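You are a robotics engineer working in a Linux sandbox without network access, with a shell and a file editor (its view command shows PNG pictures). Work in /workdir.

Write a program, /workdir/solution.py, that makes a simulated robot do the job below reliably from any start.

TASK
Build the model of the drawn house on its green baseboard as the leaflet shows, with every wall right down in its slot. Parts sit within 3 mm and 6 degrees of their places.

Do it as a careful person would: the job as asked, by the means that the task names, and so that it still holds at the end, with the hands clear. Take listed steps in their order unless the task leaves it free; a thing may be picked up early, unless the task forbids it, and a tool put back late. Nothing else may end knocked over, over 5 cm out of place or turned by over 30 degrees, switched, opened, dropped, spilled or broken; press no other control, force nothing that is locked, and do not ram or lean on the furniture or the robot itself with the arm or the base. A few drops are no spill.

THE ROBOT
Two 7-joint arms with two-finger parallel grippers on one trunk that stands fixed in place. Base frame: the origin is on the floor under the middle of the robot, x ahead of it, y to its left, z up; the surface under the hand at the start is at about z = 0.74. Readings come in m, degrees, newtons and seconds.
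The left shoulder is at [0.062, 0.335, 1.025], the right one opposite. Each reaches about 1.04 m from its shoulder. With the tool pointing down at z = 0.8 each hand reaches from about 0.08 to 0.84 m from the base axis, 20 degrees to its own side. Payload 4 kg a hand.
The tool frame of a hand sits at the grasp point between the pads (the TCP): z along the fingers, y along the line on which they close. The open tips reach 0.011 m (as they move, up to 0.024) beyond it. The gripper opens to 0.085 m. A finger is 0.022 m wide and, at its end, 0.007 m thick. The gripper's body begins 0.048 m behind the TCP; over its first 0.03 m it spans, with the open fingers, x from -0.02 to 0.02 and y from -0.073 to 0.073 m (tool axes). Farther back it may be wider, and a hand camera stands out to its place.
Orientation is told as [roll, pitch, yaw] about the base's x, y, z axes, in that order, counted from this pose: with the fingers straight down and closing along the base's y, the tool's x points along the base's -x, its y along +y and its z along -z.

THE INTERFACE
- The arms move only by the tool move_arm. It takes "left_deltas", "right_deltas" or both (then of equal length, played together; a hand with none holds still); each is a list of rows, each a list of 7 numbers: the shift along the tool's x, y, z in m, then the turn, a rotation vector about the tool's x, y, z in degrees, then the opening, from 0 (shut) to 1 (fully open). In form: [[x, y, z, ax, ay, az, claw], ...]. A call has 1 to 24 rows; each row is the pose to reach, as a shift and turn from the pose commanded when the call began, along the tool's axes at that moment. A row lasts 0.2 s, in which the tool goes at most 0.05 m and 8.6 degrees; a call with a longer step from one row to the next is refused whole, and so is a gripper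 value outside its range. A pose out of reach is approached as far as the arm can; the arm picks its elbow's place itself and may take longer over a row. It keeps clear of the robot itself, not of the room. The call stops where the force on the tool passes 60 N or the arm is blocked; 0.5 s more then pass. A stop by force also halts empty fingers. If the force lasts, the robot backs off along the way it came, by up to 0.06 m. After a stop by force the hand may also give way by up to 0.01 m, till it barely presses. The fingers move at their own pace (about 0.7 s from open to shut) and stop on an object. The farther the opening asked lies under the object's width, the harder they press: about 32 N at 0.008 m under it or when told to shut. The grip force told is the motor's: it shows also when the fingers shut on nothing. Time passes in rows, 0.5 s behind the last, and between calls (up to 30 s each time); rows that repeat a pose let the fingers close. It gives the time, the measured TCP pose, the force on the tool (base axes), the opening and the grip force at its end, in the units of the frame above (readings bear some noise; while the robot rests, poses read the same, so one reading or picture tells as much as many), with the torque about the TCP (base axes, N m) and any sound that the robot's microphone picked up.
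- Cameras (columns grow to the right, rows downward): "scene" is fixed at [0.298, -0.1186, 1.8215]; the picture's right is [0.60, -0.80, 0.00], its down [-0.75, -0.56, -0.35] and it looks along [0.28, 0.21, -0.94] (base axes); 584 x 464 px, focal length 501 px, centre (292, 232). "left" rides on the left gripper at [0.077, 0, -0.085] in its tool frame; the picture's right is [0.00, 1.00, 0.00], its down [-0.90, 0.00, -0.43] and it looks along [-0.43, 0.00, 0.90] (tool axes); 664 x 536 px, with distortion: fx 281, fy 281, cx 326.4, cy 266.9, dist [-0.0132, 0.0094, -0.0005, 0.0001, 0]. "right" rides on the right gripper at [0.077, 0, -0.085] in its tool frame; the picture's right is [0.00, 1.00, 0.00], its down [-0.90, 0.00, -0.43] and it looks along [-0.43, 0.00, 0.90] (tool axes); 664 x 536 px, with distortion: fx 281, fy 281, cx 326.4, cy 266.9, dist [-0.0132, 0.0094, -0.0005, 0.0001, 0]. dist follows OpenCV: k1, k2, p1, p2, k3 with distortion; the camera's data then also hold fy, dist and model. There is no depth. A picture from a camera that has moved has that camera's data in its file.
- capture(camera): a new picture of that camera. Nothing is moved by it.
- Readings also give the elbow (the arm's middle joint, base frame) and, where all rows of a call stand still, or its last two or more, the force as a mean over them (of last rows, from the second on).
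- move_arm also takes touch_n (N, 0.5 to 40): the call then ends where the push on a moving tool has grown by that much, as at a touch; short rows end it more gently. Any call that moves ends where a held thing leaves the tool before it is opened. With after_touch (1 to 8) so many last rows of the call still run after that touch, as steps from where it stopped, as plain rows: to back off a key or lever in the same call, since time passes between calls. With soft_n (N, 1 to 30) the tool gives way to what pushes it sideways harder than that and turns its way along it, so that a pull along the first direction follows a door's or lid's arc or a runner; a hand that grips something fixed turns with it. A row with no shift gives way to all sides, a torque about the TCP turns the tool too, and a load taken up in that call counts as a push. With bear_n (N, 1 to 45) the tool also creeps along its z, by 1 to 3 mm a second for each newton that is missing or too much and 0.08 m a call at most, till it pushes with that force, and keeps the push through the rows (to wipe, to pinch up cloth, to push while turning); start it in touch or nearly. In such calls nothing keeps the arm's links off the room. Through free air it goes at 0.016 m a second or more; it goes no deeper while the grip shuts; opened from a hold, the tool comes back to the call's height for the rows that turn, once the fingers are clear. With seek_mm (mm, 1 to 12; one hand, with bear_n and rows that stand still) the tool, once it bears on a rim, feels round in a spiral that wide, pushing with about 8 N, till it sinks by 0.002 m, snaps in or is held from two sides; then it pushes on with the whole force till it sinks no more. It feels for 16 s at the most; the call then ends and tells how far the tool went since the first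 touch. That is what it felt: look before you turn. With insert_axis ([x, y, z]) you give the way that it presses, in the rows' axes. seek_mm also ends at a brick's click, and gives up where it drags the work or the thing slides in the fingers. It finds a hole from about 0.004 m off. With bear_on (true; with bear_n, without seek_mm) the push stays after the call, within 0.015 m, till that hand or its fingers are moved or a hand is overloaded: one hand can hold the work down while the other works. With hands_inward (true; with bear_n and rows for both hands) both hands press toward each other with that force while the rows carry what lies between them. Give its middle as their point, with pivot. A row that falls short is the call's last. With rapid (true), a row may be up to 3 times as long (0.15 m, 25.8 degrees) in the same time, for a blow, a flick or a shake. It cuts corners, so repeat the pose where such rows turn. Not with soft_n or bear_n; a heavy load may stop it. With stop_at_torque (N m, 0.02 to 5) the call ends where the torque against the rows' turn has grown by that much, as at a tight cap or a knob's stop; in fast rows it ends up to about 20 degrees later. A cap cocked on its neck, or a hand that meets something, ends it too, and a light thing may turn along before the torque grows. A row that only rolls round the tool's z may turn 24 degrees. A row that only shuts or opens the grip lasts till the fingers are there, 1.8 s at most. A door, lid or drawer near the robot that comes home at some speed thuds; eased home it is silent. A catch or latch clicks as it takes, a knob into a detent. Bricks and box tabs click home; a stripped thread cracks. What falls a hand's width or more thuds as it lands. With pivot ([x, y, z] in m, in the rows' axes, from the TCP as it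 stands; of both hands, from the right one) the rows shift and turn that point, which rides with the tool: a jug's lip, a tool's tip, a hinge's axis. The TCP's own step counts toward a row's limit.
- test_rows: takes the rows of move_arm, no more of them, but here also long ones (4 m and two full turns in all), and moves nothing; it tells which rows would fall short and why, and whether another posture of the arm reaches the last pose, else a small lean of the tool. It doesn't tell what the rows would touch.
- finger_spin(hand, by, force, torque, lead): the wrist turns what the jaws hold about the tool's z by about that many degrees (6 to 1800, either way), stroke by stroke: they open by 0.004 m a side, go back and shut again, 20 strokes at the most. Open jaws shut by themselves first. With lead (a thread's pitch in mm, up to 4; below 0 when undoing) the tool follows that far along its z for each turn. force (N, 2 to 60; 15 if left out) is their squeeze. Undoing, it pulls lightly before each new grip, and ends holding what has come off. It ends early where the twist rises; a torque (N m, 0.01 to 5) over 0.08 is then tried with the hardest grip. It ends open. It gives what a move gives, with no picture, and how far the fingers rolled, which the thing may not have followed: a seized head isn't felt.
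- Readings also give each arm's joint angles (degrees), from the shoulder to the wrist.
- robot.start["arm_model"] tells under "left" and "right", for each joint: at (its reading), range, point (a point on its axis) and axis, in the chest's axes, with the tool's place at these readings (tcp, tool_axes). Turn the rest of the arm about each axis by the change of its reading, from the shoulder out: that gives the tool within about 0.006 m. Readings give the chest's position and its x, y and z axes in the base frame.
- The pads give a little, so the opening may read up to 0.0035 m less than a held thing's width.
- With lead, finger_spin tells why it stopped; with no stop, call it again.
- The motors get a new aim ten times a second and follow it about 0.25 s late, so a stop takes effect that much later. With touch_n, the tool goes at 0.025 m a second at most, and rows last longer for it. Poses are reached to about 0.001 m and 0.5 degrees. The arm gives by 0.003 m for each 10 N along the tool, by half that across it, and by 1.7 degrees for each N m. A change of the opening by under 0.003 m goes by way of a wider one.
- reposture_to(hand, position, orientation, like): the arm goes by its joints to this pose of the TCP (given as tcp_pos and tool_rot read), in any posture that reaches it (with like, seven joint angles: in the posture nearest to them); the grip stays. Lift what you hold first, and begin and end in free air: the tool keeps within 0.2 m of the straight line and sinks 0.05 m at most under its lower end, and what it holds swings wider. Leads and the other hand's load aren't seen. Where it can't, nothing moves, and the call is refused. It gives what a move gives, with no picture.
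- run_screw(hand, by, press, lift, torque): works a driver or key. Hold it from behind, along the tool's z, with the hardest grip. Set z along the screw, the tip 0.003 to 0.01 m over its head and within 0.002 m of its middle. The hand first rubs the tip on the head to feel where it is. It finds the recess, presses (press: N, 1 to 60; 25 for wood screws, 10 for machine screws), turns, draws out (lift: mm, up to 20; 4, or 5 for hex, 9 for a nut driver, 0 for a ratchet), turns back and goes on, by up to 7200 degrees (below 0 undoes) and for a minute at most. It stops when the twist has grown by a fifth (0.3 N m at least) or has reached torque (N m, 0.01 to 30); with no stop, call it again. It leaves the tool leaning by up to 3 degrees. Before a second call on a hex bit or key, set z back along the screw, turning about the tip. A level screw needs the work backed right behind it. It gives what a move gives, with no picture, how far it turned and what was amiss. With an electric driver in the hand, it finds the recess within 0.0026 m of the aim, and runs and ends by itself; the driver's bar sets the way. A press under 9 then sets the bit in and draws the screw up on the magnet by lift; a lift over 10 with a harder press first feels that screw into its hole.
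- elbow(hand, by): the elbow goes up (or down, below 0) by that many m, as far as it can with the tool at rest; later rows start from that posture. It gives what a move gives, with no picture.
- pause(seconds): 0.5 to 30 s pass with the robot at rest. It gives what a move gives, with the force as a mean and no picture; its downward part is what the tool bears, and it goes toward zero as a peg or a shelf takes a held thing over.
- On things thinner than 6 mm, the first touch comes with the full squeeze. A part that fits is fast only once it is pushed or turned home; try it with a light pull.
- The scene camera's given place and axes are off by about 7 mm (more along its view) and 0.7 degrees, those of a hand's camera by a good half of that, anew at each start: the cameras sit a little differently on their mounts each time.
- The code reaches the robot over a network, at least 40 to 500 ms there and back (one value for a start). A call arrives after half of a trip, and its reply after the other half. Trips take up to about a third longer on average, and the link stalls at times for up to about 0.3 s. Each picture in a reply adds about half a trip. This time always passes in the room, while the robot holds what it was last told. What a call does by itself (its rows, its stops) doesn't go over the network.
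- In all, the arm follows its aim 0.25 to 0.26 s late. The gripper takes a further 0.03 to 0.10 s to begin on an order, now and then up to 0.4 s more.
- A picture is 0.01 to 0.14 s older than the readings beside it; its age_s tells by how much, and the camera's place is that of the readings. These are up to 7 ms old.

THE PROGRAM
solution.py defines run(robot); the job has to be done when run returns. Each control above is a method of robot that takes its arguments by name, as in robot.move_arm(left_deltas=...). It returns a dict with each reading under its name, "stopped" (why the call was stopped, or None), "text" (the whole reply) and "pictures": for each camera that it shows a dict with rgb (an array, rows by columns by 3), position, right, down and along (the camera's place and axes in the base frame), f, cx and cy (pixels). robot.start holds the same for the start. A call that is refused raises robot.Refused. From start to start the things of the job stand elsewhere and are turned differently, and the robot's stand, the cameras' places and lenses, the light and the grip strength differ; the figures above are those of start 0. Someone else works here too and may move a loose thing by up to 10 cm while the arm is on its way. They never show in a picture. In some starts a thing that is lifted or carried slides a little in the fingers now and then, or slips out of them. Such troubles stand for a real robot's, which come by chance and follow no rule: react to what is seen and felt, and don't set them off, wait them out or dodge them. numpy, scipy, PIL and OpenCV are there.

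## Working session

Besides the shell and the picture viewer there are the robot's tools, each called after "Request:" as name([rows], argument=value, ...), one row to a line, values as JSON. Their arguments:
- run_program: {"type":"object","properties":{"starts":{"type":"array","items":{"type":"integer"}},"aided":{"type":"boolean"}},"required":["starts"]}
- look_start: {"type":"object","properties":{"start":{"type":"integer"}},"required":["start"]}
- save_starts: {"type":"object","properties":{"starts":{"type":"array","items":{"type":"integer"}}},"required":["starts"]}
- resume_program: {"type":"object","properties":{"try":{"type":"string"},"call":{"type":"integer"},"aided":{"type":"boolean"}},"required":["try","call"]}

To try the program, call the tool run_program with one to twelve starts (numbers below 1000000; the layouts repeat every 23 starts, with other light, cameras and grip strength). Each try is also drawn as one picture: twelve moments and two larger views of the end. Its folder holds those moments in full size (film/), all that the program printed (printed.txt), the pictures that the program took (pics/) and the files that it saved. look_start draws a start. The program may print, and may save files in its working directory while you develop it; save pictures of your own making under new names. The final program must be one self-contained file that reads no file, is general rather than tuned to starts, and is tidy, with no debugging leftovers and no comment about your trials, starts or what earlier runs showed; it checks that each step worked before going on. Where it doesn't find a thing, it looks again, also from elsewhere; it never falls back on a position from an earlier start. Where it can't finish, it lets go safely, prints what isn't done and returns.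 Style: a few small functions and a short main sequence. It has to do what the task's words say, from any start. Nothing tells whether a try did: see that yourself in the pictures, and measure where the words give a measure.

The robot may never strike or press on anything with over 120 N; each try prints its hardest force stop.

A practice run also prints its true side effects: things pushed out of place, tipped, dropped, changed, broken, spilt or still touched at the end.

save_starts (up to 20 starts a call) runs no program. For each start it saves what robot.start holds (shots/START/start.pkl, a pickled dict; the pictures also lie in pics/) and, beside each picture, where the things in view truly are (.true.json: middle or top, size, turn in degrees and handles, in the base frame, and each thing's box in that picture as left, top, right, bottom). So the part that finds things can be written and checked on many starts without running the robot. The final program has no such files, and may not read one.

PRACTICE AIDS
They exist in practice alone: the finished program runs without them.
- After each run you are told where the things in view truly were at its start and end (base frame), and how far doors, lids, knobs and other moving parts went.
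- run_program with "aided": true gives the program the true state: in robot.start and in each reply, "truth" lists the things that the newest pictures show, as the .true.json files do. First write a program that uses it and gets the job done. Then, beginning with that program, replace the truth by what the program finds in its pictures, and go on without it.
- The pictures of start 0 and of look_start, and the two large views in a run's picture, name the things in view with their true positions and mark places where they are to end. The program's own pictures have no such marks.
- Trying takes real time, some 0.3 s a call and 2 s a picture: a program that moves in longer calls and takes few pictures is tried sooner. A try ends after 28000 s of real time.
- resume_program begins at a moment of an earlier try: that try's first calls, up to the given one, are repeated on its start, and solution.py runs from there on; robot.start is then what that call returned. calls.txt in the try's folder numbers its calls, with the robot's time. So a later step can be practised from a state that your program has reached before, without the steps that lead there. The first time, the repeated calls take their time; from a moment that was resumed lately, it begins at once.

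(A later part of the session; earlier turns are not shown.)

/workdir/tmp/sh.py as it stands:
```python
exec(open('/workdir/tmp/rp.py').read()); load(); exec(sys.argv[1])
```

Request:
run_program(starts=[138,140,141,143,145,146,148,150])

```text
start 138: the program ran to its end; ended at 1878 s after 577 calls; force stops 0; side effects: none; picture: runs/022_start138/film.png
truly, at the start (base frame, m): model baseboard middle [0.678, 0.118, 0.749], turned -91.0 degrees; arched door wall middle [0.688, 0.322, 0.777], turned -91.0 degrees; arched window wall middle [0.538, 0.324, 0.777], turned -91.0 degrees; tall glazed wall middle [0.588, 0.323, 0.777], turned -91.0 degrees; short plain wall middle [0.788, 0.321, 0.777], turned -91.0 degrees; long plain wall middle [0.639, 0.444, 0.777], turned -91.0 degrees; wing end wall middle [0.638, 0.322, 0.777], turned -91.0 degrees; wing back wall middle [0.689, 0.444, 0.777], turned -91.0 degrees; wing window wall middle [0.539, 0.445, 0.777], turned -91.0 degrees; short upper wall middle [0.789, 0.443, 0.774], turned -91.0 degrees; long upper wall middle [0.739, 0.443, 0.774], turned -91.0 degrees; low glazed wall middle [0.738, 0.321, 0.774], turned -91.0 degrees; long boarded wall middle [0.589, 0.445, 0.774], turned -91.0 degrees; porch column middle [0.477, 0.216, 0.777], turned -97.0 degrees; porch column middle [0.471, 0.166, 0.777], turned -97.0 degrees; model staircase middle [0.514, 0.015, 0.766], turned 157.0 degrees
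truly, at the end (base frame, m): model baseboard middle [0.678, 0.118, 0.749], turned -91.0 degrees; arched window wall middle [0.661, 0.085, 0.782], turned -91.0 degrees; short plain wall middle [0.702, 0.104, 0.782], turned 180.0 degrees; wing end wall middle [0.713, 0.224, 0.781], turned -1.0 degrees; wing window wall middle [0.69, 0.169, 0.781], turned 89.0 degrees; short upper wall middle [0.701, 0.097, 0.845], turned 179.0 degrees; long boarded wall middle [0.66, 0.05, 0.845], turned 89.0 degrees; porch column middle [0.621, 0.015, 0.781], turned -91.0 degrees; porch column middle [0.621, 0.098, 0.781], turned -90.0 degrees; porch deck middle [0.678, 0.049, 0.827], turned -91.0 degrees; wing canopy middle [0.703, 0.166, 0.823], turned -91.0 degrees; wing upper storey middle [0.712, 0.16, 0.844], turned -91.0 degrees; skylight roof middle [0.712, 0.16, 0.87], turned -91.0 degrees; water tank roof middle [0.702, 0.05, 0.883], turned 89.0 degrees; slotted wall holder middle [0.663, 0.392, 0.747], turned -91.0 degrees
Trying again: the wing storey does not go in
Trying again: the wing storey does not go in
The house is built.
calls 578 pics 212 cpu 585

start 140: the program ran to its end; ended at 1122 s after 510 calls; force stops 0; side effects: none; picture: runs/022_start140/film.png
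truly, at the start (base frame, m): model baseboard middle [0.706, 0.05, 0.749], turned -91.0 degrees; arched door wall middle [0.667, 0.274, 0.777], turned -91.0 degrees; arched window wall middle [0.517, 0.277, 0.777], turned -91.0 degrees; tall glazed wall middle [0.567, 0.276, 0.777], turned -91.0 degrees; short plain wall middle [0.767, 0.272, 0.777], turned -91.0 degrees; long plain wall middle [0.619, 0.397, 0.777], turned -91.0 degrees; wing end wall middle [0.617, 0.275, 0.777], turned -91.0 degrees; wing back wall middle [0.669, 0.396, 0.777], turned -91.0 degrees; wing window wall middle [0.519, 0.399, 0.777], turned -91.0 degrees; short upper wall middle [0.769, 0.394, 0.774], turned -91.0 degrees; long upper wall middle [0.719, 0.395, 0.774], turned -91.0 degrees; low glazed wall middle [0.717, 0.273, 0.774], turned -91.0 degrees; long boarded wall middle [0.569, 0.398, 0.774], turned -91.0 degrees; porch column middle [0.578, 0.14, 0.777], turned -104.0 degrees; porch column middle [0.566, 0.091, 0.777], turned -104.0 degrees; model staircase middle [0.579, -0.019, 0.766], turned -144.0 degrees
truly, at the end (base frame, m): model baseboard middle [0.706, 0.05, 0.749], turned -91.0 degrees; arched window wall middle [0.689, 0.017, 0.781], turned -91.0 degrees; short plain wall middle [0.73, 0.036, 0.781], turned -1.0 degrees; wing window wall middle [0.718, 0.1, 0.781], turned 89.0 degrees; short upper wall middle [0.729, 0.035, 0.844], turned 180.0 degrees; long upper wall middle [0.769, -0.013, 0.844], turned 89.0 degrees; long boarded wall middle [0.69, -0.013, 0.844], turned 90.0 degrees; porch column middle [0.649, 0.03, 0.781], turned -91.0 degrees; porch column middle [0.648, -0.054, 0.781], turned -113.0 degrees; porch deck middle [0.707, -0.013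, 0.826], turned -90.0 degrees; wing canopy middle [0.732, 0.106, 0.823], turned -90.0 degrees; wing upper storey middle [0.742, 0.099, 0.844], turned -91.0 degrees; skylight roof middle [0.741, 0.099, 0.87], turned 89.0 degrees; water tank roof middle [0.73, -0.013, 0.882], turned 89.0 degrees; slotted wall holder middle [0.643, 0.344, 0.747], turned -91.0 degrees
Trying again: the fingers missed the wing deck
The house is built.
calls 511 pics 184 cpu 180

start 141: the program ran to its end; ended at 1039 s after 497 calls; force stops 0; side effects: none; picture: runs/022_start141/film.png
truly, at the start (base frame, m): model baseboard middle [0.604, 0.045, 0.749], turned -96.0 degrees; arched door wall middle [0.61, 0.287, 0.777], turned -78.0 degrees; arched window wall middle [0.463, 0.257, 0.777], turned -78.0 degrees; tall glazed wall middle [0.512, 0.267, 0.777], turned -78.0 degrees; short plain wall middle [0.708, 0.307, 0.777], turned -78.0 degrees; long plain wall middle [0.536, 0.396, 0.777], turned -78.0 degrees; wing end wall middle [0.561, 0.277, 0.777], turned -78.0 degrees; wing back wall middle [0.585, 0.407, 0.777], turned -78.0 degrees; wing window wall middle [0.438, 0.376, 0.777], turned -78.0 degrees; short upper wall middle [0.683, 0.427, 0.774], turned -78.0 degrees; long upper wall middle [0.634, 0.417, 0.774], turned -78.0 degrees; low glazed wall middle [0.659, 0.297, 0.774], turned -78.0 degrees; long boarded wall middle [0.487, 0.386, 0.774], turned -78.0 degrees; porch column middle [0.471, 0.1, 0.777], turned -89.0 degrees; porch column middle [0.472, 0.05, 0.777], turned -89.0 degrees; model staircase middle [0.431, -0.053, 0.766], turned 26.0 degrees
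truly, at the end (base frame, m): model baseboard middle [0.604, 0.045, 0.749], turned -96.0 degrees; arched window wall middle [0.585, 0.014, 0.781], turned -96.0 degrees; short plain wall middle [0.626, 0.029, 0.781], turned -5.0 degrees; wing window wall middle [0.621, 0.095, 0.781], turned -96.0 degrees; short upper wall middle [0.626, 0.029, 0.844], turned -6.0 degrees; long boarded wall middle [0.582, -0.015, 0.844], turned -95.0 degrees; porch column middle [0.546, 0.031, 0.781], turned -96.0 degrees; porch column middle [0.538, -0.053, 0.781], turned -96.0 degrees; porch deck middle [0.6, -0.016, 0.826], turned -95.0 degrees; wing canopy middle [0.634, 0.099, 0.823], turned -96.0 degrees; wing upper storey middle [0.642, 0.091, 0.844], turned 84.0 degrees; skylight roof middle [0.642, 0.091, 0.87], turned -96.0 degrees; water tank roof middle [0.621, -0.018, 0.882], turned 85.0 degrees; slotted wall holder middle [0.571, 0.351, 0.747], turned -78.0 degrees
Trying again: the left arm was stopped on its way
The house is built.
calls 498 pics 181 cpu 205

start 143: the program ran to its end; ended at 1100 s after 494 calls; force stops 0; side effects: none; picture: runs/022_start143/film.png
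truly, at the start (base frame, m): model baseboard middle [0.683, 0.062, 0.749], turned 86.0 degrees; arched door wall middle [0.682, 0.288, 0.777], turned -89.0 degrees; arched window wall middle [0.532, 0.286, 0.777], turned -89.0 degrees; tall glazed wall middle [0.582, 0.287, 0.777], turned -89.0 degrees; short plain wall middle [0.782, 0.289, 0.777], turned -89.0 degrees; long plain wall middle [0.63, 0.409, 0.777], turned -89.0 degrees; wing end wall middle [0.632, 0.287, 0.777], turned -89.0 degrees; wing back wall middle [0.68, 0.41, 0.777], turned -89.0 degrees; wing window wall middle [0.53, 0.408, 0.777], turned -89.0 degrees; short upper wall middle [0.78, 0.411, 0.774], turned -89.0 degrees; long upper wall middle [0.73, 0.41, 0.774], turned -89.0 degrees; low glazed wall middle [0.732, 0.288, 0.774], turned -89.0 degrees; long boarded wall middle [0.58, 0.409, 0.774], turned -89.0 degrees; porch column middle [0.553, 0.16, 0.777], turned -98.0 degrees; porch column middle [0.546, 0.11, 0.777], turned -98.0 degrees; model staircase middle [0.841, 0.071, 0.766], turned 20.0 degrees
truly, at the end (base frame, m): model baseboard middle [0.683, 0.062, 0.749], turned 86.0 degrees; arched door wall middle [0.705, 0.147, 0.781], turned -94.0 degrees; tall glazed wall middle [0.667, 0.174, 0.781], turned -4.0 degrees; long plain wall middle [0.624, 0.129, 0.781], turned 86.0 degrees; wing back wall middle [0.624, 0.016, 0.781], turned 86.0 degrees; short upper wall middle [0.66, 0.078, 0.845], turned 176.0 degrees; long upper wall middle [0.623, 0.128, 0.844], turned 86.0 degrees; low glazed wall middle [0.666, 0.174, 0.844], turned -4.0 degrees; long boarded wall middle [0.703, 0.123, 0.844], turned 86.0 degrees; porch column middle [0.747, 0.162, 0.781], turned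 -95.0 degrees; porch deck middle [0.685, 0.124, 0.826], turned 86.0 degrees; wing canopy middle [0.654, 0.008, 0.823], turned 86.0 degrees; wing upper storey middle [0.645, 0.016, 0.844], turned 86.0 degrees; skylight roof middle [0.645, 0.016, 0.87], turned 86.0 degrees; water tank roof middle [0.663, 0.126, 0.882], turned -94.0 degrees; slotted wall holder middle [0.656, 0.358, 0.747], turned -90.0 degrees
Trying again: the staircase met something on its way down
The house is built.
calls 495 pics 178 cpu 258

start 145: the program ran to its end; ended at 1048 s after 480 calls; force stops 0; side effects: none; picture: runs/022_start145/film.png
truly, at the start (base frame, m): model baseboard middle [0.744, 0.091, 0.749], turned -81.0 degrees; arched door wall middle [0.683, 0.331, 0.777], turned -86.0 degrees; arched window wall middle [0.533, 0.322, 0.777], turned -86.0 degrees; tall glazed wall middle [0.583, 0.325, 0.777], turned -86.0 degrees; short plain wall middle [0.783, 0.338, 0.777], turned -86.0 degrees; long plain wall middle [0.625, 0.45, 0.777], turned -86.0 degrees; wing end wall middle [0.633, 0.328, 0.777], turned -86.0 degrees; wing back wall middle [0.675, 0.453, 0.777], turned -86.0 degrees; wing window wall middle [0.526, 0.444, 0.777], turned -86.0 degrees; short upper wall middle [0.775, 0.459, 0.774], turned -86.0 degrees; long upper wall middle [0.725, 0.456, 0.774], turned -86.0 degrees; low glazed wall middle [0.733, 0.334, 0.774], turned -86.0 degrees; long boarded wall middle [0.576, 0.447, 0.774], turned -86.0 degrees; porch column middle [0.522, 0.097, 0.777], turned -86.0 degrees; porch column middle [0.526, 0.047, 0.777], turned -86.0 degrees; model staircase middle [0.598, -0.034, 0.766], turned 27.0 degrees
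truly, at the end (base frame, m): model baseboard middle [0.72, 0.085, 0.749], turned -75.0 degrees; arched window wall middle [0.714, 0.049, 0.781], turned -75.0 degrees; short plain wall middle [0.747, 0.078, 0.781], turned -165.0 degrees; wing end wall middle [0.725, 0.196, 0.781], turned 15.0 degrees; short upper wall middle [0.747, 0.077, 0.845], turned -165.0 degrees; long upper wall middle [0.799, 0.042, 0.844], turned 105.0 degrees; long boarded wall middle [0.721, 0.02, 0.844], turned 105.0 degrees; porch column middle [0.671, 0.051, 0.781], turned -74.0 degrees; porch deck middle [0.739, 0.025, 0.826], turned -75.0 degrees; wing canopy middle [0.729, 0.145, 0.823], turned -75.0 degrees; wing upper storey middle [0.74, 0.141, 0.844], turned -75.0 degrees; skylight roof middle [0.74, 0.141, 0.87], turned -75.0 degrees; water tank roof middle [0.759, 0.031, 0.882], turned -75.0 degrees; slotted wall holder middle [0.654, 0.4, 0.747], turned -86.0 degrees
The house is built.
calls 481 pics 174 cpu 157

start 146: the program ran to its end; ended at 1220 s after 583 calls; force stops 0; side effects: none; picture: runs/022_start146/film.png
truly, at the start (base frame, m): model baseboard middle [0.72, -0.113, 0.749], turned -90.0 degrees; arched door wall middle [0.683, 0.142, 0.777], turned -93.0 degrees; arched window wall middle [0.534, 0.15, 0.777], turned -93.0 degrees; tall glazed wall middle [0.584, 0.147, 0.777], turned -93.0 degrees; short plain wall middle [0.783, 0.137, 0.777], turned -93.0 degrees; long plain wall middle [0.64, 0.267, 0.777], turned -93.0 degrees; wing end wall middle [0.634, 0.145, 0.777], turned -93.0 degrees; wing back wall middle [0.69, 0.264, 0.777], turned -93.0 degrees; wing window wall middle [0.54, 0.272, 0.777], turned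 -93.0 degrees; short upper wall middle [0.789, 0.259, 0.774], turned -93.0 degrees; long upper wall middle [0.74, 0.262, 0.774], turned -93.0 degrees; low glazed wall middle [0.733, 0.14, 0.774], turned -93.0 degrees; long boarded wall middle [0.59, 0.269, 0.774], turned -93.0 degrees; porch column middle [0.561, -0.084, 0.777], turned -77.0 degrees; porch column middle [0.572, -0.133, 0.777], turned -77.0 degrees; model staircase middle [0.566, -0.204, 0.766], turned 117.0 degrees
truly, at the end (base frame, m): model baseboard middle [0.712, -0.061, 0.749], turned -96.0 degrees; arched window wall middle [0.692, -0.092, 0.781], turned -96.0 degrees; tall glazed wall middle [0.724, -0.172, 0.781], turned 174.0 degrees; short plain wall middle [0.734, -0.077, 0.781], turned -6.0 degrees; wing window wall middle [0.729, -0.012, 0.781], turned -96.0 degrees; short upper wall middle [0.734, -0.077, 0.844], turned 173.0 degrees; long upper wall middle [0.768, -0.129, 0.844], turned 84.0 degrees; low glazed wall middle [0.724, -0.172, 0.844], turned -6.0 degrees; long boarded wall middle [0.689, -0.12, 0.844], turned -96.0 degrees; porch column middle [0.654, -0.074, 0.781], turned -74.0 degrees; porch column middle [0.644, -0.158, 0.781], turned -97.0 degrees; porch deck middle [0.707, -0.122, 0.826], turned -96.0 degrees; wing canopy middle [0.743, -0.006, 0.823], turned -96.0 degrees; wing upper storey middle [0.752, -0.013, 0.844], turned -97.0 degrees; skylight roof middle [0.751, -0.013, 0.87], turned -97.0 degrees; water tank roof middle [0.728, -0.124, 0.882], turned -96.0 degrees
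Trying again: the fingers met something behind the baseboard
Trying again: the baseboard is not where it was
Trying again: the long boarded wall met something on its way down
The house is built.
calls 584 pics 210 cpu 239

start 148: the program ran to its end; ended at 1316 s after 579 calls; force stops 0; side effects: none; picture: runs/022_start148/film.png
truly, at the start (base frame, m): model baseboard middle [0.723, -0.063, 0.749], turned -93.0 degrees; arched door wall middle [0.716, 0.178, 0.777], turned -97.0 degrees; arched window wall middle [0.567, 0.196, 0.777], turned -97.0 degrees; tall glazed wall middle [0.617, 0.19, 0.777], turned -97.0 degrees; short plain wall middle [0.815, 0.166, 0.777], turned -97.0 degrees; long plain wall middle [0.681, 0.305, 0.777], turned -97.0 degrees; wing end wall middle [0.666, 0.184, 0.777], turned -97.0 degrees; wing back wall middle [0.731, 0.299, 0.777], turned -97.0 degrees; wing window wall middle [0.582, 0.317, 0.777], turned -97.0 degrees; short upper wall middle [0.83, 0.287, 0.774], turned -97.0 degrees; long upper wall middle [0.78, 0.293, 0.774], turned -97.0 degrees; low glazed wall middle [0.766, 0.172, 0.774], turned -97.0 degrees; long boarded wall middle [0.632, 0.311, 0.774], turned -97.0 degrees; porch column middle [0.556, 0.067, 0.777], turned -113.0 degrees; porch column middle [0.537, 0.021, 0.777], turned -113.0 degrees; model staircase middle [0.575, -0.137, 0.766], turned -106.0 degrees
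truly, at the end (base frame, m): model baseboard middle [0.723, -0.063, 0.749], turned -93.0 degrees; arched window wall middle [0.705, -0.096, 0.781], turned -93.0 degrees; short plain wall middle [0.746, -0.079, 0.781], turned 177.0 degrees; wing window wall middle [0.737, -0.014, 0.781], turned -93.0 degrees; short upper wall middle [0.746, -0.078, 0.844], turned 177.0 degrees; long boarded wall middle [0.703, -0.124, 0.844], turned -93.0 degrees; porch column middle [0.665, -0.08, 0.781], turned -116.0 degrees; porch column middle [0.661, -0.164, 0.781], turned -138.0 degrees; porch deck middle [0.721, -0.125, 0.826], turned -93.0 degrees; wing canopy middle [0.751, -0.008, 0.823], turned -93.0 degrees; wing upper storey middle [0.76, -0.015, 0.844], turned 87.0 degrees; skylight roof middle [0.76, -0.015, 0.87], turned -93.0 degrees; water tank roof middle [0.743, -0.126, 0.882], turned 87.0 degrees
Trying again: the left arm was stopped on its way
The house is built.
calls 580 pics 207 cpu 198

start 150: the program ran to its end; ended at 1316 s after 591 calls; force stops 0; side effects: none; picture: runs/022_start150/film.png
truly, at the start (base frame, m): model baseboard middle [0.735, 0.113, 0.749], turned -81.0 degrees; arched door wall middle [0.683, 0.346, 0.777], turned -92.0 degrees; arched window wall middle [0.533, 0.352, 0.777], turned -92.0 degrees; tall glazed wall middle [0.583, 0.35, 0.777], turned -92.0 degrees; short plain wall middle [0.783, 0.342, 0.777], turned -92.0 degrees; long plain wall middle [0.639, 0.47, 0.777], turned -92.0 degrees; wing end wall middle [0.633, 0.348, 0.777], turned -92.0 degrees; wing back wall middle [0.688, 0.468, 0.777], turned -92.0 degrees; wing window wall middle [0.539, 0.474, 0.777], turned -92.0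 degrees; short upper wall middle [0.788, 0.464, 0.774], turned -92.0 degrees; long upper wall middle [0.738, 0.466, 0.774], turned -92.0 degrees; low glazed wall middle [0.733, 0.344, 0.774], turned -92.0 degrees; long boarded wall middle [0.589, 0.472, 0.774], turned -92.0 degrees; porch column middle [0.534, 0.076, 0.777], turned -99.0 degrees; porch column middle [0.526, 0.027, 0.777], turned -99.0 degrees; model staircase middle [0.536, 0.147, 0.766], turned -13.0 degrees
truly, at the end (base frame, m): model baseboard middle [0.717, 0.109, 0.749], turned -77.0 degrees; arched window wall middle [0.709, 0.073, 0.781], turned 103.0 degrees; short plain wall middle [0.743, 0.101, 0.781], turned -167.0 degrees; short upper wall middle [0.744, 0.1, 0.844], turned -167.0 degrees; long upper wall middle [0.794, 0.063, 0.844], turned 104.0 degrees; long boarded wall middle [0.716, 0.044, 0.844], turned 104.0 degrees; porch column middle [0.667, 0.076, 0.781], turned -99.0 degrees; porch deck middle [0.734, 0.048, 0.826], turned -77.0 degrees; wing canopy middle [0.728, 0.168, 0.823], turned -76.0 degrees; wing upper storey middle [0.739, 0.164, 0.844], turned -76.0 degrees; skylight roof middle [0.738, 0.164, 0.87], turned -76.0 degrees; water tank roof middle [0.754, 0.053, 0.882], turned -76.0 degrees; slotted wall holder middle [0.661, 0.417, 0.747], turned -92.0 degrees
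Trying again: the left arm was stopped on its way
Trying again: the fingers met something above the wing storey
Trying again: the right arm was stopped on its way
The house is built.
calls 592 pics 209 cpu 287
```

```bash
cd /workdir && for s in 140 143 146; do echo "=== $s"; grep -B7 -A3 -E "MISHAP|MOVED" runs/022_start$s/notes.txt | cut -c1-190; done
```

```text
=== 140
 267 relocate right column 0.90 [104.50 -56.22 10.61 0.21 -0.09 -22.50]
 267 placed right column [0.54 -0.01 -0.39 0.23 -0.04 -0.00]
 271 recognise wing deck [0.84 0.70 0.47 0.34 0.29 0.05] [736.50 -164.10 740.00 0.00 0.00 -88.85]
 271 plan wing deck right w 56 final True cost 4.84 lean 22.50 [731.75 104.74 807.00 -0.00 -0.00 -91.06]
 273 recognise wing deck [0.66 0.35 0.18 0.02 0.02] [736.13 -164.38 740.00 0.00 0.00 -88.85]
 273 relocate wing deck 0.86 [736.18 -164.38 740.00 0.00 0.00 -88.81]
 276 at grip [-0.78 -1.12 0.61 0.00 0.20 -0.00] 0.00
 276 MISHAP the fingers missed the wing deck
 285 recognise wing deck [0.83 0.79 0.48 0.44 0.31 0.31] [768.97 -231.02 740.00 -0.00 -0.00 -91.09]
 285 plan wing deck right w 56 final True cost 4.84 lean 22.50 [731.75 104.74 807.00 -0.00 -0.00 -91.06]
 287 relocate wing deck 0.95 [769.00 -230.77 740.00 -0.00 -0.00 -91.17]
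=== 143
  44 recognise staircase [0.68 0.67 0.63 0.57 0.26 0.20] [840.98 71.03 740.00 0.00 0.00 20.45]
  44 plan staircase left w 16 final True cost 2.77 lean 30.00 [663.75 126.07 750.00 0.00 0.00 85.91]
  47 relocate staircase 0.91 [841.10 70.83 740.00 0.00 0.00 20.29]
  50 at grip [0.81 0.28 -1.05 0.45 0.00 0.08] 16.10
  55 relocate baseboard 0.91 [683.25 62.32 740.00 0.00 0.00 85.84]
  55 measure staircase 0.86 [0.18 0.23 82.82 0.40 0.03 -0.09] slip [0.84 0.53 -0.40 0.46 0.05 -0.05] gap 16.10
  56    >> 139.50 stopped in row 14 (left hand): the held thing left the tool; the commanded pose is now the measured one [0.10 0.20 0.70]
  56 MISHAP the staircase met something on its way down
  70 fallen staircase 0.54 [664.64 130.93 769.54] [-35.45 12.06 29.54] up [0.00 0.01 1.00]
  78 fallen staircase 0.58 [664.29 130.79 770.05] [-0.35 -0.14 30.05] up [-0.00 0.01 1.00]
  82 relocate baseboard 0.97 [683.37 62.80 740.00 0.00 0.00 85.90]
=== 146
  40 recognise wing roof [0.75 0.75 0.75 0.75 0.43 0.43] [645.77 -535.40 740.00 0.00 0.00 93.92]
  40 recognise column holder [0.66 0.66 0.61 0.60 0.51 0.51] [565.81 -108.62 740.00 0.00 0.00 -76.40]
  40 recognise staircase [0.66 0.61 0.50 0.38 0.37 0.30] [565.75 -203.56 740.00 0.00 0.00 118.58]
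  40 pull right 727.25 701.33 [819.39 -113.55 757.98 177.18 -0.78 31.24] [792.96 -121.45 757.98 176.13 -8.47 31.06]
  42 recognise baseboard [] False
  42 relocate baseboard 0.75 [719.83 -112.55 740.00 -0.00 -0.00 -90.46]
  43    >> 116.30 stopped in row 19 (right hand): touch [-0.90 -0.50 1.30]
  43 MISHAP the fingers met something behind the baseboard
  45 pull right 727.13 701.33 [819.08 -113.35 757.98 177.18 -0.72 31.24] [792.66 -121.27 757.98 176.14 -8.41 31.06]
  47 recognise baseboard [0.09] False
  47 relocate baseboard 0.25 [718.92 -111.50 740.00 0.00 0.00 -87.22]
  47 MISHAP the baseboard is not where it was
  57 recognise baseboard [0.82 0.72 0.20 0.18 0.13 0.13] [743.84 -62.36 740.00 0.00 0.00 -87.06]
  57 pull right 765.06 711.00 [843.69 -57.23 758.92 -173.08 -4.44 -46.38] [801.34 -74.13 758.92 172.13 -9.11 46.12]
  59 relocate baseboard 0.81 [747.10 -61.71 740.00 0.00 0.00 -87.02]
--
 440 plan long boarded wall right w 8 final True cost 2.86 lean 22.50 [689.06 -119.75 816.96 0.01 -0.08 -96.20]
 443 relocate wall rack 0.99 [660.24 204.34 740.00 -0.00 -0.00 -93.08]
 443 relocate long boarded wall 0.94 [-60.97 -74.91 6.86 -0.05 0.06 -0.03]
 446 at grip [2.27 -0.82 0.68 0.28 0.04 -0.31] 8.10
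 451 relocate baseboard 0.80 [711.77 -60.06 740.00 -0.00 -0.00 -96.30]
 451 measure long boarded wall 0.89 [3.88 -6.86 79.08 -0.08 0.13 -0.20] slip [2.38 0.01 -0.04 -0.20 0.11 0.01] gap 8.10
 452    >> 893.90 stopped in row 9 (right hand): touch [-0.90 -0.80 1.40]
 452 MISHAP the long boarded wall met something on its way down
 454 plan long boarded wall right w 8 final True cost 0.63 lean 22.50 [689.06 -119.84 816.96 0.01 -0.08 -96.24]
 458 relocate baseboard 0.82 [711.73 -60.23 740.00 -0.00 -0.00 -96.37]
 458 measure long boarded wall 0.89 [0.68 -2.29 72.86 -0.07 0.33 0.46] slip [-0.32 0.24 -0.03 0.08 0.22 0.10] gap 8.10
```

```bash
cd /workdir && awk '/recognise wing storey/{c++} c>=2' runs/022_start138/notes.txt | grep -v -E "relocate baseboard|recognise baseboard" | cut -c1-170 | head -70
```

```text
 396 recognise wing storey [0.79 0.79 0.66 0.66 0.05 0.05] [493.52 -383.87 740.00 0.00 0.00 -57.98]
 396 plan wing storey left w 52 final True cost 5.56 lean 30.00 [712.13 164.86 824.20 0.09 -0.21 -90.61]
 399 relocate wing storey 0.97 [493.55 -384.02 740.00 0.00 0.00 -58.17]
 402 at grip [0.34 -0.00 -0.84 0.18 0.30 0.03] 51.90
 407 measure wing storey 0.94 [-5.45 2.43 67.83 0.28 0.45 -0.15] slip [0.24 -0.19 -0.99 0.24 0.22 0.03] gap 51.90
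 410 measure wing storey 0.95 [-0.34 -0.22 21.39 0.01 0.07 -0.05] slip [0.30 0.07 -0.32 0.04 -0.02 0.02] gap 51.90
 411    >> 1131.00 stopped in row 12 (left hand): touch [-0.70 0.00 1.10]
 411 down [2.26 0.54 15.13 -0.00 -0.24 0.41]
 414 measure wing storey 0.97 [-0.86 -1.35 21.09 -0.03 -0.16 -0.04] slip [-0.01 -0.20 -0.06 -0.06 -0.06 -0.04] gap 51.90
 415    >> 1150.00 stopped in row 13 (left hand): touch [-0.20 0.10 1.40]
 415 down [0.01 1.25 15.04 0.20 0.01 0.02]
 416    >> 1167.50 the left tool went since the first touch: [-0.001, 0.003, -0.0002] [-3.40 -1.20 8.10]
 416 seek [-2.27 -0.56 14.75]
 419 measure wing storey 0.96 [-5.37 2.28 15.33 -0.02 0.89 0.87] slip [-0.78 0.15 0.51 -0.04 0.62 -0.06] gap 51.90
 420    >> 1187.60 stopped in row 14 (left hand): touch [0.70 -0.50 1.10]
 420 down [-1.08 -0.64 15.62 -0.27 -0.17 0.05]
 421    >> 1205.20 the left tool went since the first touch: [0.0002, 0.0033, 0.0002] [-2.30 -0.80 7.60]
 421 seek [-4.18 -0.34 15.82]
 424 measure wing storey 0.97 [-1.51 0.66 15.68 0.06 0.34 0.61] slip [-0.27 0.12 0.18 0.05 0.43 0.10] gap 51.90
 425    >> 1224.50 stopped in row 10 (left hand): touch [-0.50 -0.20 1.30]
 425 down [0.57 1.25 15.90 -0.05 0.16 0.03]
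 426    >> 1242.00 the left tool went since the first touch: [0.0015, -0.0004, -0.0007] [-0.10 1.40 7.30]
 426 seek [0.51 2.53 14.98]
 428 MISHAP the wing storey does not go in
 430 plan wing storey left w 52 final True cost 1.78 lean 31.51 [711.82 161.26 824.20 0.09 -0.21 -90.74]
 434 measure wing storey 0.90 [-5.66 0.18 67.80 0.26 0.46 0.10] slip [-0.48 -0.10 -0.26 0.04 0.54 -0.02] gap 51.90
 437 measure wing storey 0.97 [-1.75 0.71 20.65 -0.12 0.15 -0.04] slip [0.08 0.08 0.56 -0.08 0.07 -0.03] gap 51.90
 438    >> 1287.00 stopped in row 14 (left hand): touch [0.50 -1.00 1.10]
 438 down [-0.64 -1.06 15.97 -0.10 0.06 -0.13]
 441 measure wing storey 0.97 [-0.46 -0.08 19.84 0.26 -0.13 -0.02] slip [0.09 -0.13 -0.23 -0.03 -0.00 -0.02] gap 51.90
 442    >> 1303.00 stopped in row 12 (left hand): touch [0.10 0.20 0.70]
 442 down [0.55 1.59 15.59 0.04 0.46 -0.01]
 443    >> 1320.60 the left tool went since the first touch: [0.0016, -0.0019, -0.0009] [0.30 1.40 6.10]
 443 seek [2.19 2.97 14.59]
 446 measure wing storey 0.94 [-0.25 -0.62 15.44 0.11 1.10 0.70] slip [-0.55 0.31 0.32 0.08 1.32 0.09] gap 51.90
 447    >> 1340.50 stopped in row 12 (left hand): touch [-0.20 -0.20 1.20]
 447 down [1.44 0.80 16.01 -0.05 -0.32 -0.30]
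 448    >> 1358.00 the left tool went since the first touch: [-0.0018, 0.0021, -0.0007] [0.00 -0.90 8.30]
 448 seek [-0.36 -1.31 15.33]
 451 measure wing storey 0.97 [-3.67 -1.57 15.35 -0.28 1.51 1.17] slip [-0.88 -0.15 0.30 0.02 1.20 -0.02] gap 51.90
 452    >> 1378.10 stopped in row 12 (left hand): touch [-0.60 0.80 0.40]
 452 down [0.61 2.09 15.87 -0.19 0.08 0.08]
 453    >> 1395.60 the left tool went since the first touch: [-0.0034, -0.0011, -0.0001] [0.00 -2.30 7.00]
 453 seek [1.79 -1.72 15.91]
 460 examine wing deck 0.64 [0.15 -3.52 -0.13 -0.03 0.14 2.53]
 460 MISHAP the wing storey does not go in
 462 plan wing storey left w 52 final False cost 2.05 lean 0.28 [648.00 -92.00 740.00 0.00 0.00 0.00]
 467 measure wing storey 0.84 [-3.59 -6.32 152.40 -0.36 0.83 0.02] slip [-0.21 0.04 0.65 -0.36 0.70 -0.15] gap 51.90
 471 measure wing storey 0.92 [0.37 -0.48 9.55 0.32 0.05 0.20] slip [-0.13 0.17 0.32 0.29 0.26 0.22] gap 51.90
 472 down [0.10 -0.25 1.23 0.18 0.18 0.22]
 477 relocate wing storey 0.96 [648.62 -91.60 740.00 0.00 0.00 0.17]
 477 placed wing storey [0.62 0.40 0.00 0.00 0.00 0.17]
 481 examine wing deck 0.61 [-0.01 -0.07 0.05 -0.12 0.01 0.10]
 481 plan wing deck left w 14 final True cost 0.83 lean 0.08 [703.20 166.33 807.00 -0.00 -0.00 -91.04]
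 483 relocate wing deck 0.57 [-54.99 21.38 66.98 -0.07 0.45 2.52]
 486 at grip [0.62 1.11 -0.04 0.16 0.15 0.17] 14.00
 491 measure wing deck 0.44 [-10.65 1.39 88.11 -0.10 -0.15 -0.15] slip [-7.72 -0.23 0.36 -0.09 -0.19 -0.13] gap 14.00
 494 measure wing deck 0.90 [-12.03 -1.80 10.83 -0.14 -0.38 -0.17] slip [-8.81 0.05 -0.23 -0.03 -0.21 -0.01] gap 14.00
 495 down [0.44 -0.90 -0.35 0.07 -0.10 0.24]
 500 relocate wing deck 0.93 [-55.86 24.85 66.74 0.08 0.03 0.07]
 500 placed wing deck [-0.11 -0.15 -0.26 0.08 0.03 0.07]
 500 plan wing storey left w 52 final True cost 1.40 lean 7.50 [711.42 159.51 823.75 0.08 -0.04 -90.64]
 503 relocate wing storey 0.97 [648.65 -92.15 740.00 0.00 0.00 0.01]
 506 at grip [-0.56 -1.75 0.23 0.15 0.20 -0.39] 52.10
 511 measure wing storey 0.90 [-3.32 3.91 68.90 0.11 0.32 0.27] slip [-1.23 -0.22 0.40 0.14 0.48 0.07] gap 52.10
 514 measure wing storey 0.95 [-3.26 -2.45 23.78 -0.17 -0.20 -0.22] slip [0.28 0.04 -0.32 -0.03 -0.15 -0.04] gap 52.10
 516 down [-0.01 0.89 -0.17 0.13 0.00 0.19]
 521 relocate wing storey 0.95 [6.97 8.93 16.96 -0.10 0.01 0.22]
 521 placed wing storey [0.22 -0.07 -0.04 -0.10 0.01 0.22]
 526 recognise wing roof [0.77 0.77 0.72 0.72 0.47 0.47] [522.69 -230.94 740.00 -0.00 -0.00 -92.91]
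```

```bash
cd /workdir && grep -E "wing deck|down" runs/022_start138/notes.txt | grep -B1 -A1 "wing deck" | head -14 | cut -c1-170; python tmp/sh.py "
r=(22,138); S=[s for s in rd(r)[1] if s['name']=='wing deck']; print([(s['i'],s['what']) for s in S])
show([(r,s['i'],'wing deck') for s in S[1:4]],half=170)"
```

```text
  40 recognise wing deck [0.84 0.52 0.37 0.17 0.12 0.09] [755.86 -153.83 740.00 0.00 0.00 144.31]
  58 down [-0.35 0.47 0.34 0.02 -0.27 -0.02]
--
 257 down [-0.29 -1.14 0.51 -0.11 0.47 0.12]
 267 recognise wing deck [0.82 0.82 0.36 0.33 0.09 0.08] [756.12 -154.76 740.00 0.00 0.00 144.50]
 267 plan wing deck right w 14 final True cost 6.12 lean 45.00 [703.57 173.84 807.00 -0.00 -0.00 -90.76]
 270 recognise wing deck [0.74 0.14 0.04] [755.78 -154.28 740.00 0.00 0.00 144.42]
 270 relocate wing deck 0.87 [755.78 -154.28 740.00 0.00 0.00 144.42]
 279 measure wing deck 0.77 [0.61 2.37 30.85 -0.35 -0.38 -0.08] slip [0.64 0.00 0.07 -0.04 -0.22 -0.18] gap 14.00
 282 measure wing deck 0.75 [-0.87 -1.05 13.97 0.03 0.01 -0.05] slip [-0.14 0.04 0.21 0.08 0.04 0.07] gap 14.00
 283 down [1.41 0.41 0.32 0.03 -0.08 -0.13]
 288 relocate wing deck 0.88 [-55.11 25.04 67.16 0.19 -0.07 0.12]
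 288 placed wing deck [0.64 0.04 0.16 0.19 -0.07 0.12]
 306 down [-0.92 -1.51 0.03 0.04 -0.07 0.10]
[(270, 'relocate'), (279, 'measure'), (282, 'measure'), (288, 'relocate'), (460, 'examine'), (481, 'examine'), (483, 'relocate'), (491, 'measure'), (494, 'measure'), (500, 'relocate')]
```

View /workdir/tmp/a.png

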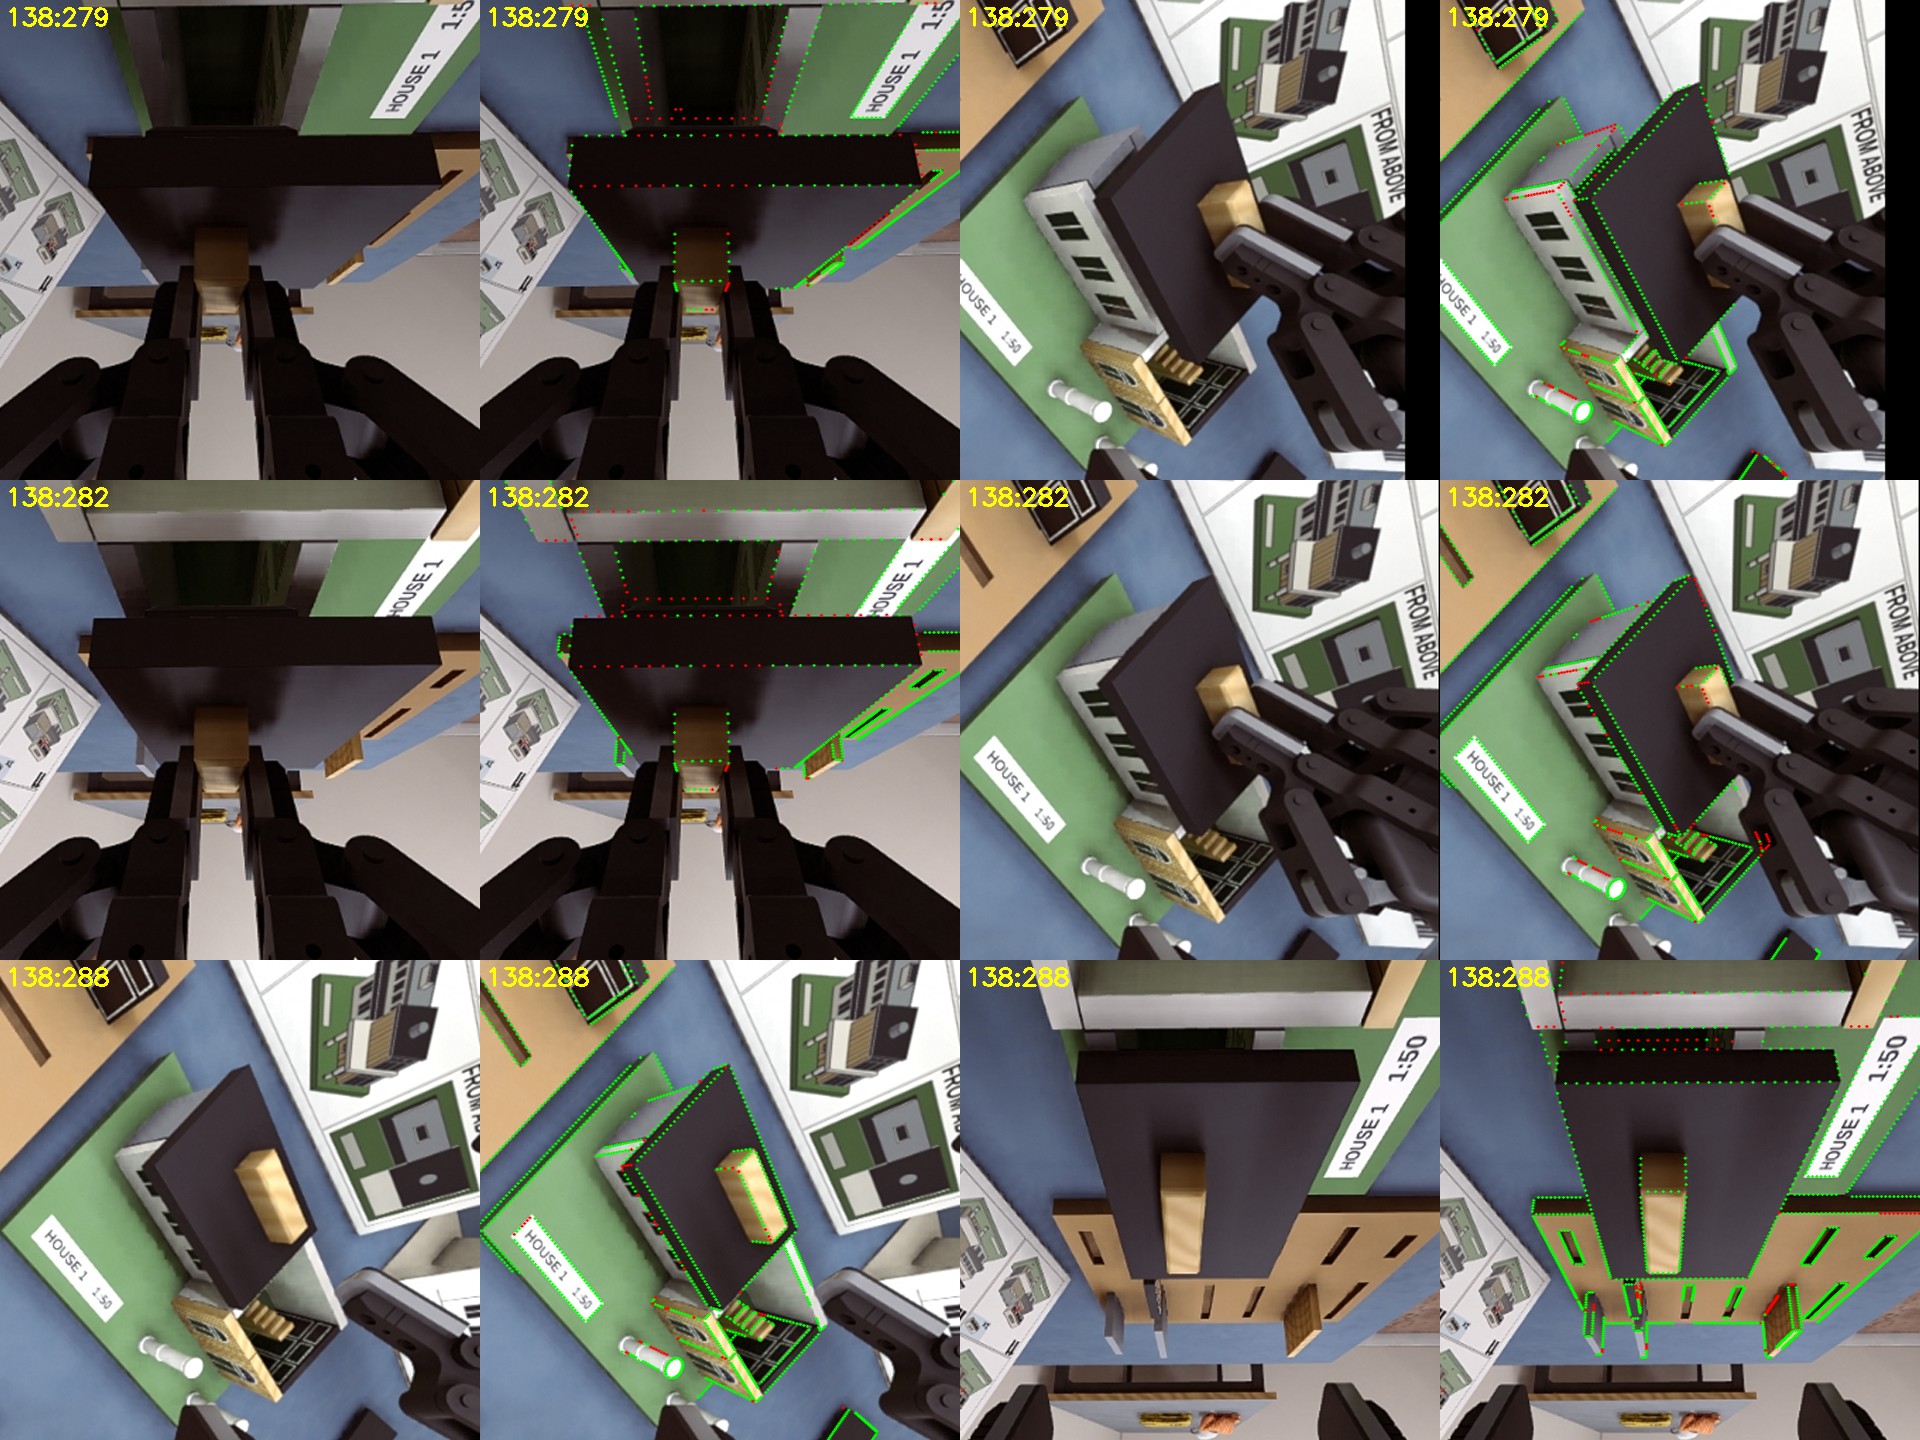

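```bash
cd /workdir && awk '$1>=288 && $1<=411' runs/022_start138/notes.txt | grep -v "recognise" | cut -c1-150 | grep -E "baseboard|plan|>>|down" | head -60; python tmp/sh.py "
r=(22,138)
ims=[]
for i in (311,391,407,460):
    S=[s for s in rd(r)[1] if s['i']>=i][0]
    views,things,t=live(r,S); d=[x for x in things if x.name=='wing deck'][0]
    for v in views:
        im=draw(v,things,d.middle,150); cv2.putText(im,str(S['i']),(5,25),0,.8,(255,255,0),2); ims.append(im)
sheet(ims,4,1,'/workdir/tmp/a.png')"
```

```text
 288 relocate baseboard 0.80 [677.81 117.49 740.00 -0.00 -0.00 -90.76]
 292 plan porch deck left w 24 final True cost 0.51 lean 7.50 [679.00 55.47 807.00 -0.00 -0.00 -90.76]
 302 relocate baseboard 0.87 [677.93 118.59 740.00 -0.00 -0.00 -90.72]
 305 relocate baseboard 0.88 [677.77 118.54 740.00 -0.00 -0.00 -90.70]
 306 down [-0.92 -1.51 0.03 0.04 -0.07 0.10]
 311 relocate baseboard 0.74 [676.98 119.89 740.00 -0.00 -0.00 -90.91]
 311 plan low glazed wall left w 8 final True cost 0.25 lean 7.50 [699.29 9.86 816.73 0.06 -0.05 -0.65]
 321 relocate baseboard 0.80 [677.03 119.36 740.00 -0.00 -0.00 -91.06]
 324 relocate baseboard 0.80 [677.05 119.45 740.00 -0.00 -0.00 -91.04]
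 325 down [-0.29 -0.49 0.39 0.08 -0.14 -0.05]
 330 relocate baseboard 0.80 [676.96 118.35 740.00 -0.00 -0.00 -91.15]
 330 plan short upper wall left w 70 final True cost 2.20 lean 7.50 [700.31 104.22 816.82 -0.08 -0.09 179.11]
 340 relocate baseboard 0.79 [677.10 118.64 740.00 -0.00 -0.00 -91.12]
 343 relocate baseboard 0.81 [677.15 118.66 740.00 -0.00 -0.00 -91.12]
 344 down [-1.90 0.78 0.23 0.06 -0.26 -0.16]
 349 relocate baseboard 0.73 [678.03 117.94 740.00 -0.00 -0.00 -91.05]
 349 plan long boarded wall left w 8 final True cost 0.07 lean 0.00 [660.75 56.40 816.74 0.00 -0.08 89.21]
 362 relocate baseboard 0.76 [677.98 118.29 740.00 -0.00 -0.00 -90.92]
 365 relocate baseboard 0.71 [677.86 118.40 740.00 -0.00 -0.00 -91.08]
 366 down [-2.06 -0.13 -0.05 -0.19 0.04 -0.05]
 371 relocate baseboard 0.73 [677.83 116.51 740.00 -0.00 -0.00 -90.88]
 371 plan long upper wall left w 8 final True cost 2.17 lean 22.50 [740.72 54.06 816.81 0.00 -0.08 89.38]
 383 relocate baseboard 0.69 [677.43 116.90 740.00 -0.00 -0.00 -90.76]
 386 relocate baseboard 0.66 [677.49 116.66 740.00 -0.00 -0.00 -90.77]
 387 down [-0.40 -0.07 -0.31 0.24 0.23 -0.30]
 392 relocate baseboard 0.67 [677.52 116.90 740.00 -0.00 -0.00 -90.73]
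 396 plan wing storey left w 52 final True cost 5.56 lean 30.00 [712.13 164.86 824.20 0.09 -0.21 -90.61]
 407 relocate baseboard 0.81 [677.50 116.97 740.00 -0.00 -0.00 -90.76]
 410 relocate baseboard 0.81 [677.52 116.82 740.00 -0.00 -0.00 -90.83]
 411    >> 1131.00 stopped in row 12 (left hand): touch [-0.70 0.00 1.10]
 411 down [2.26 0.54 15.13 -0.00 -0.24 0.41]
```

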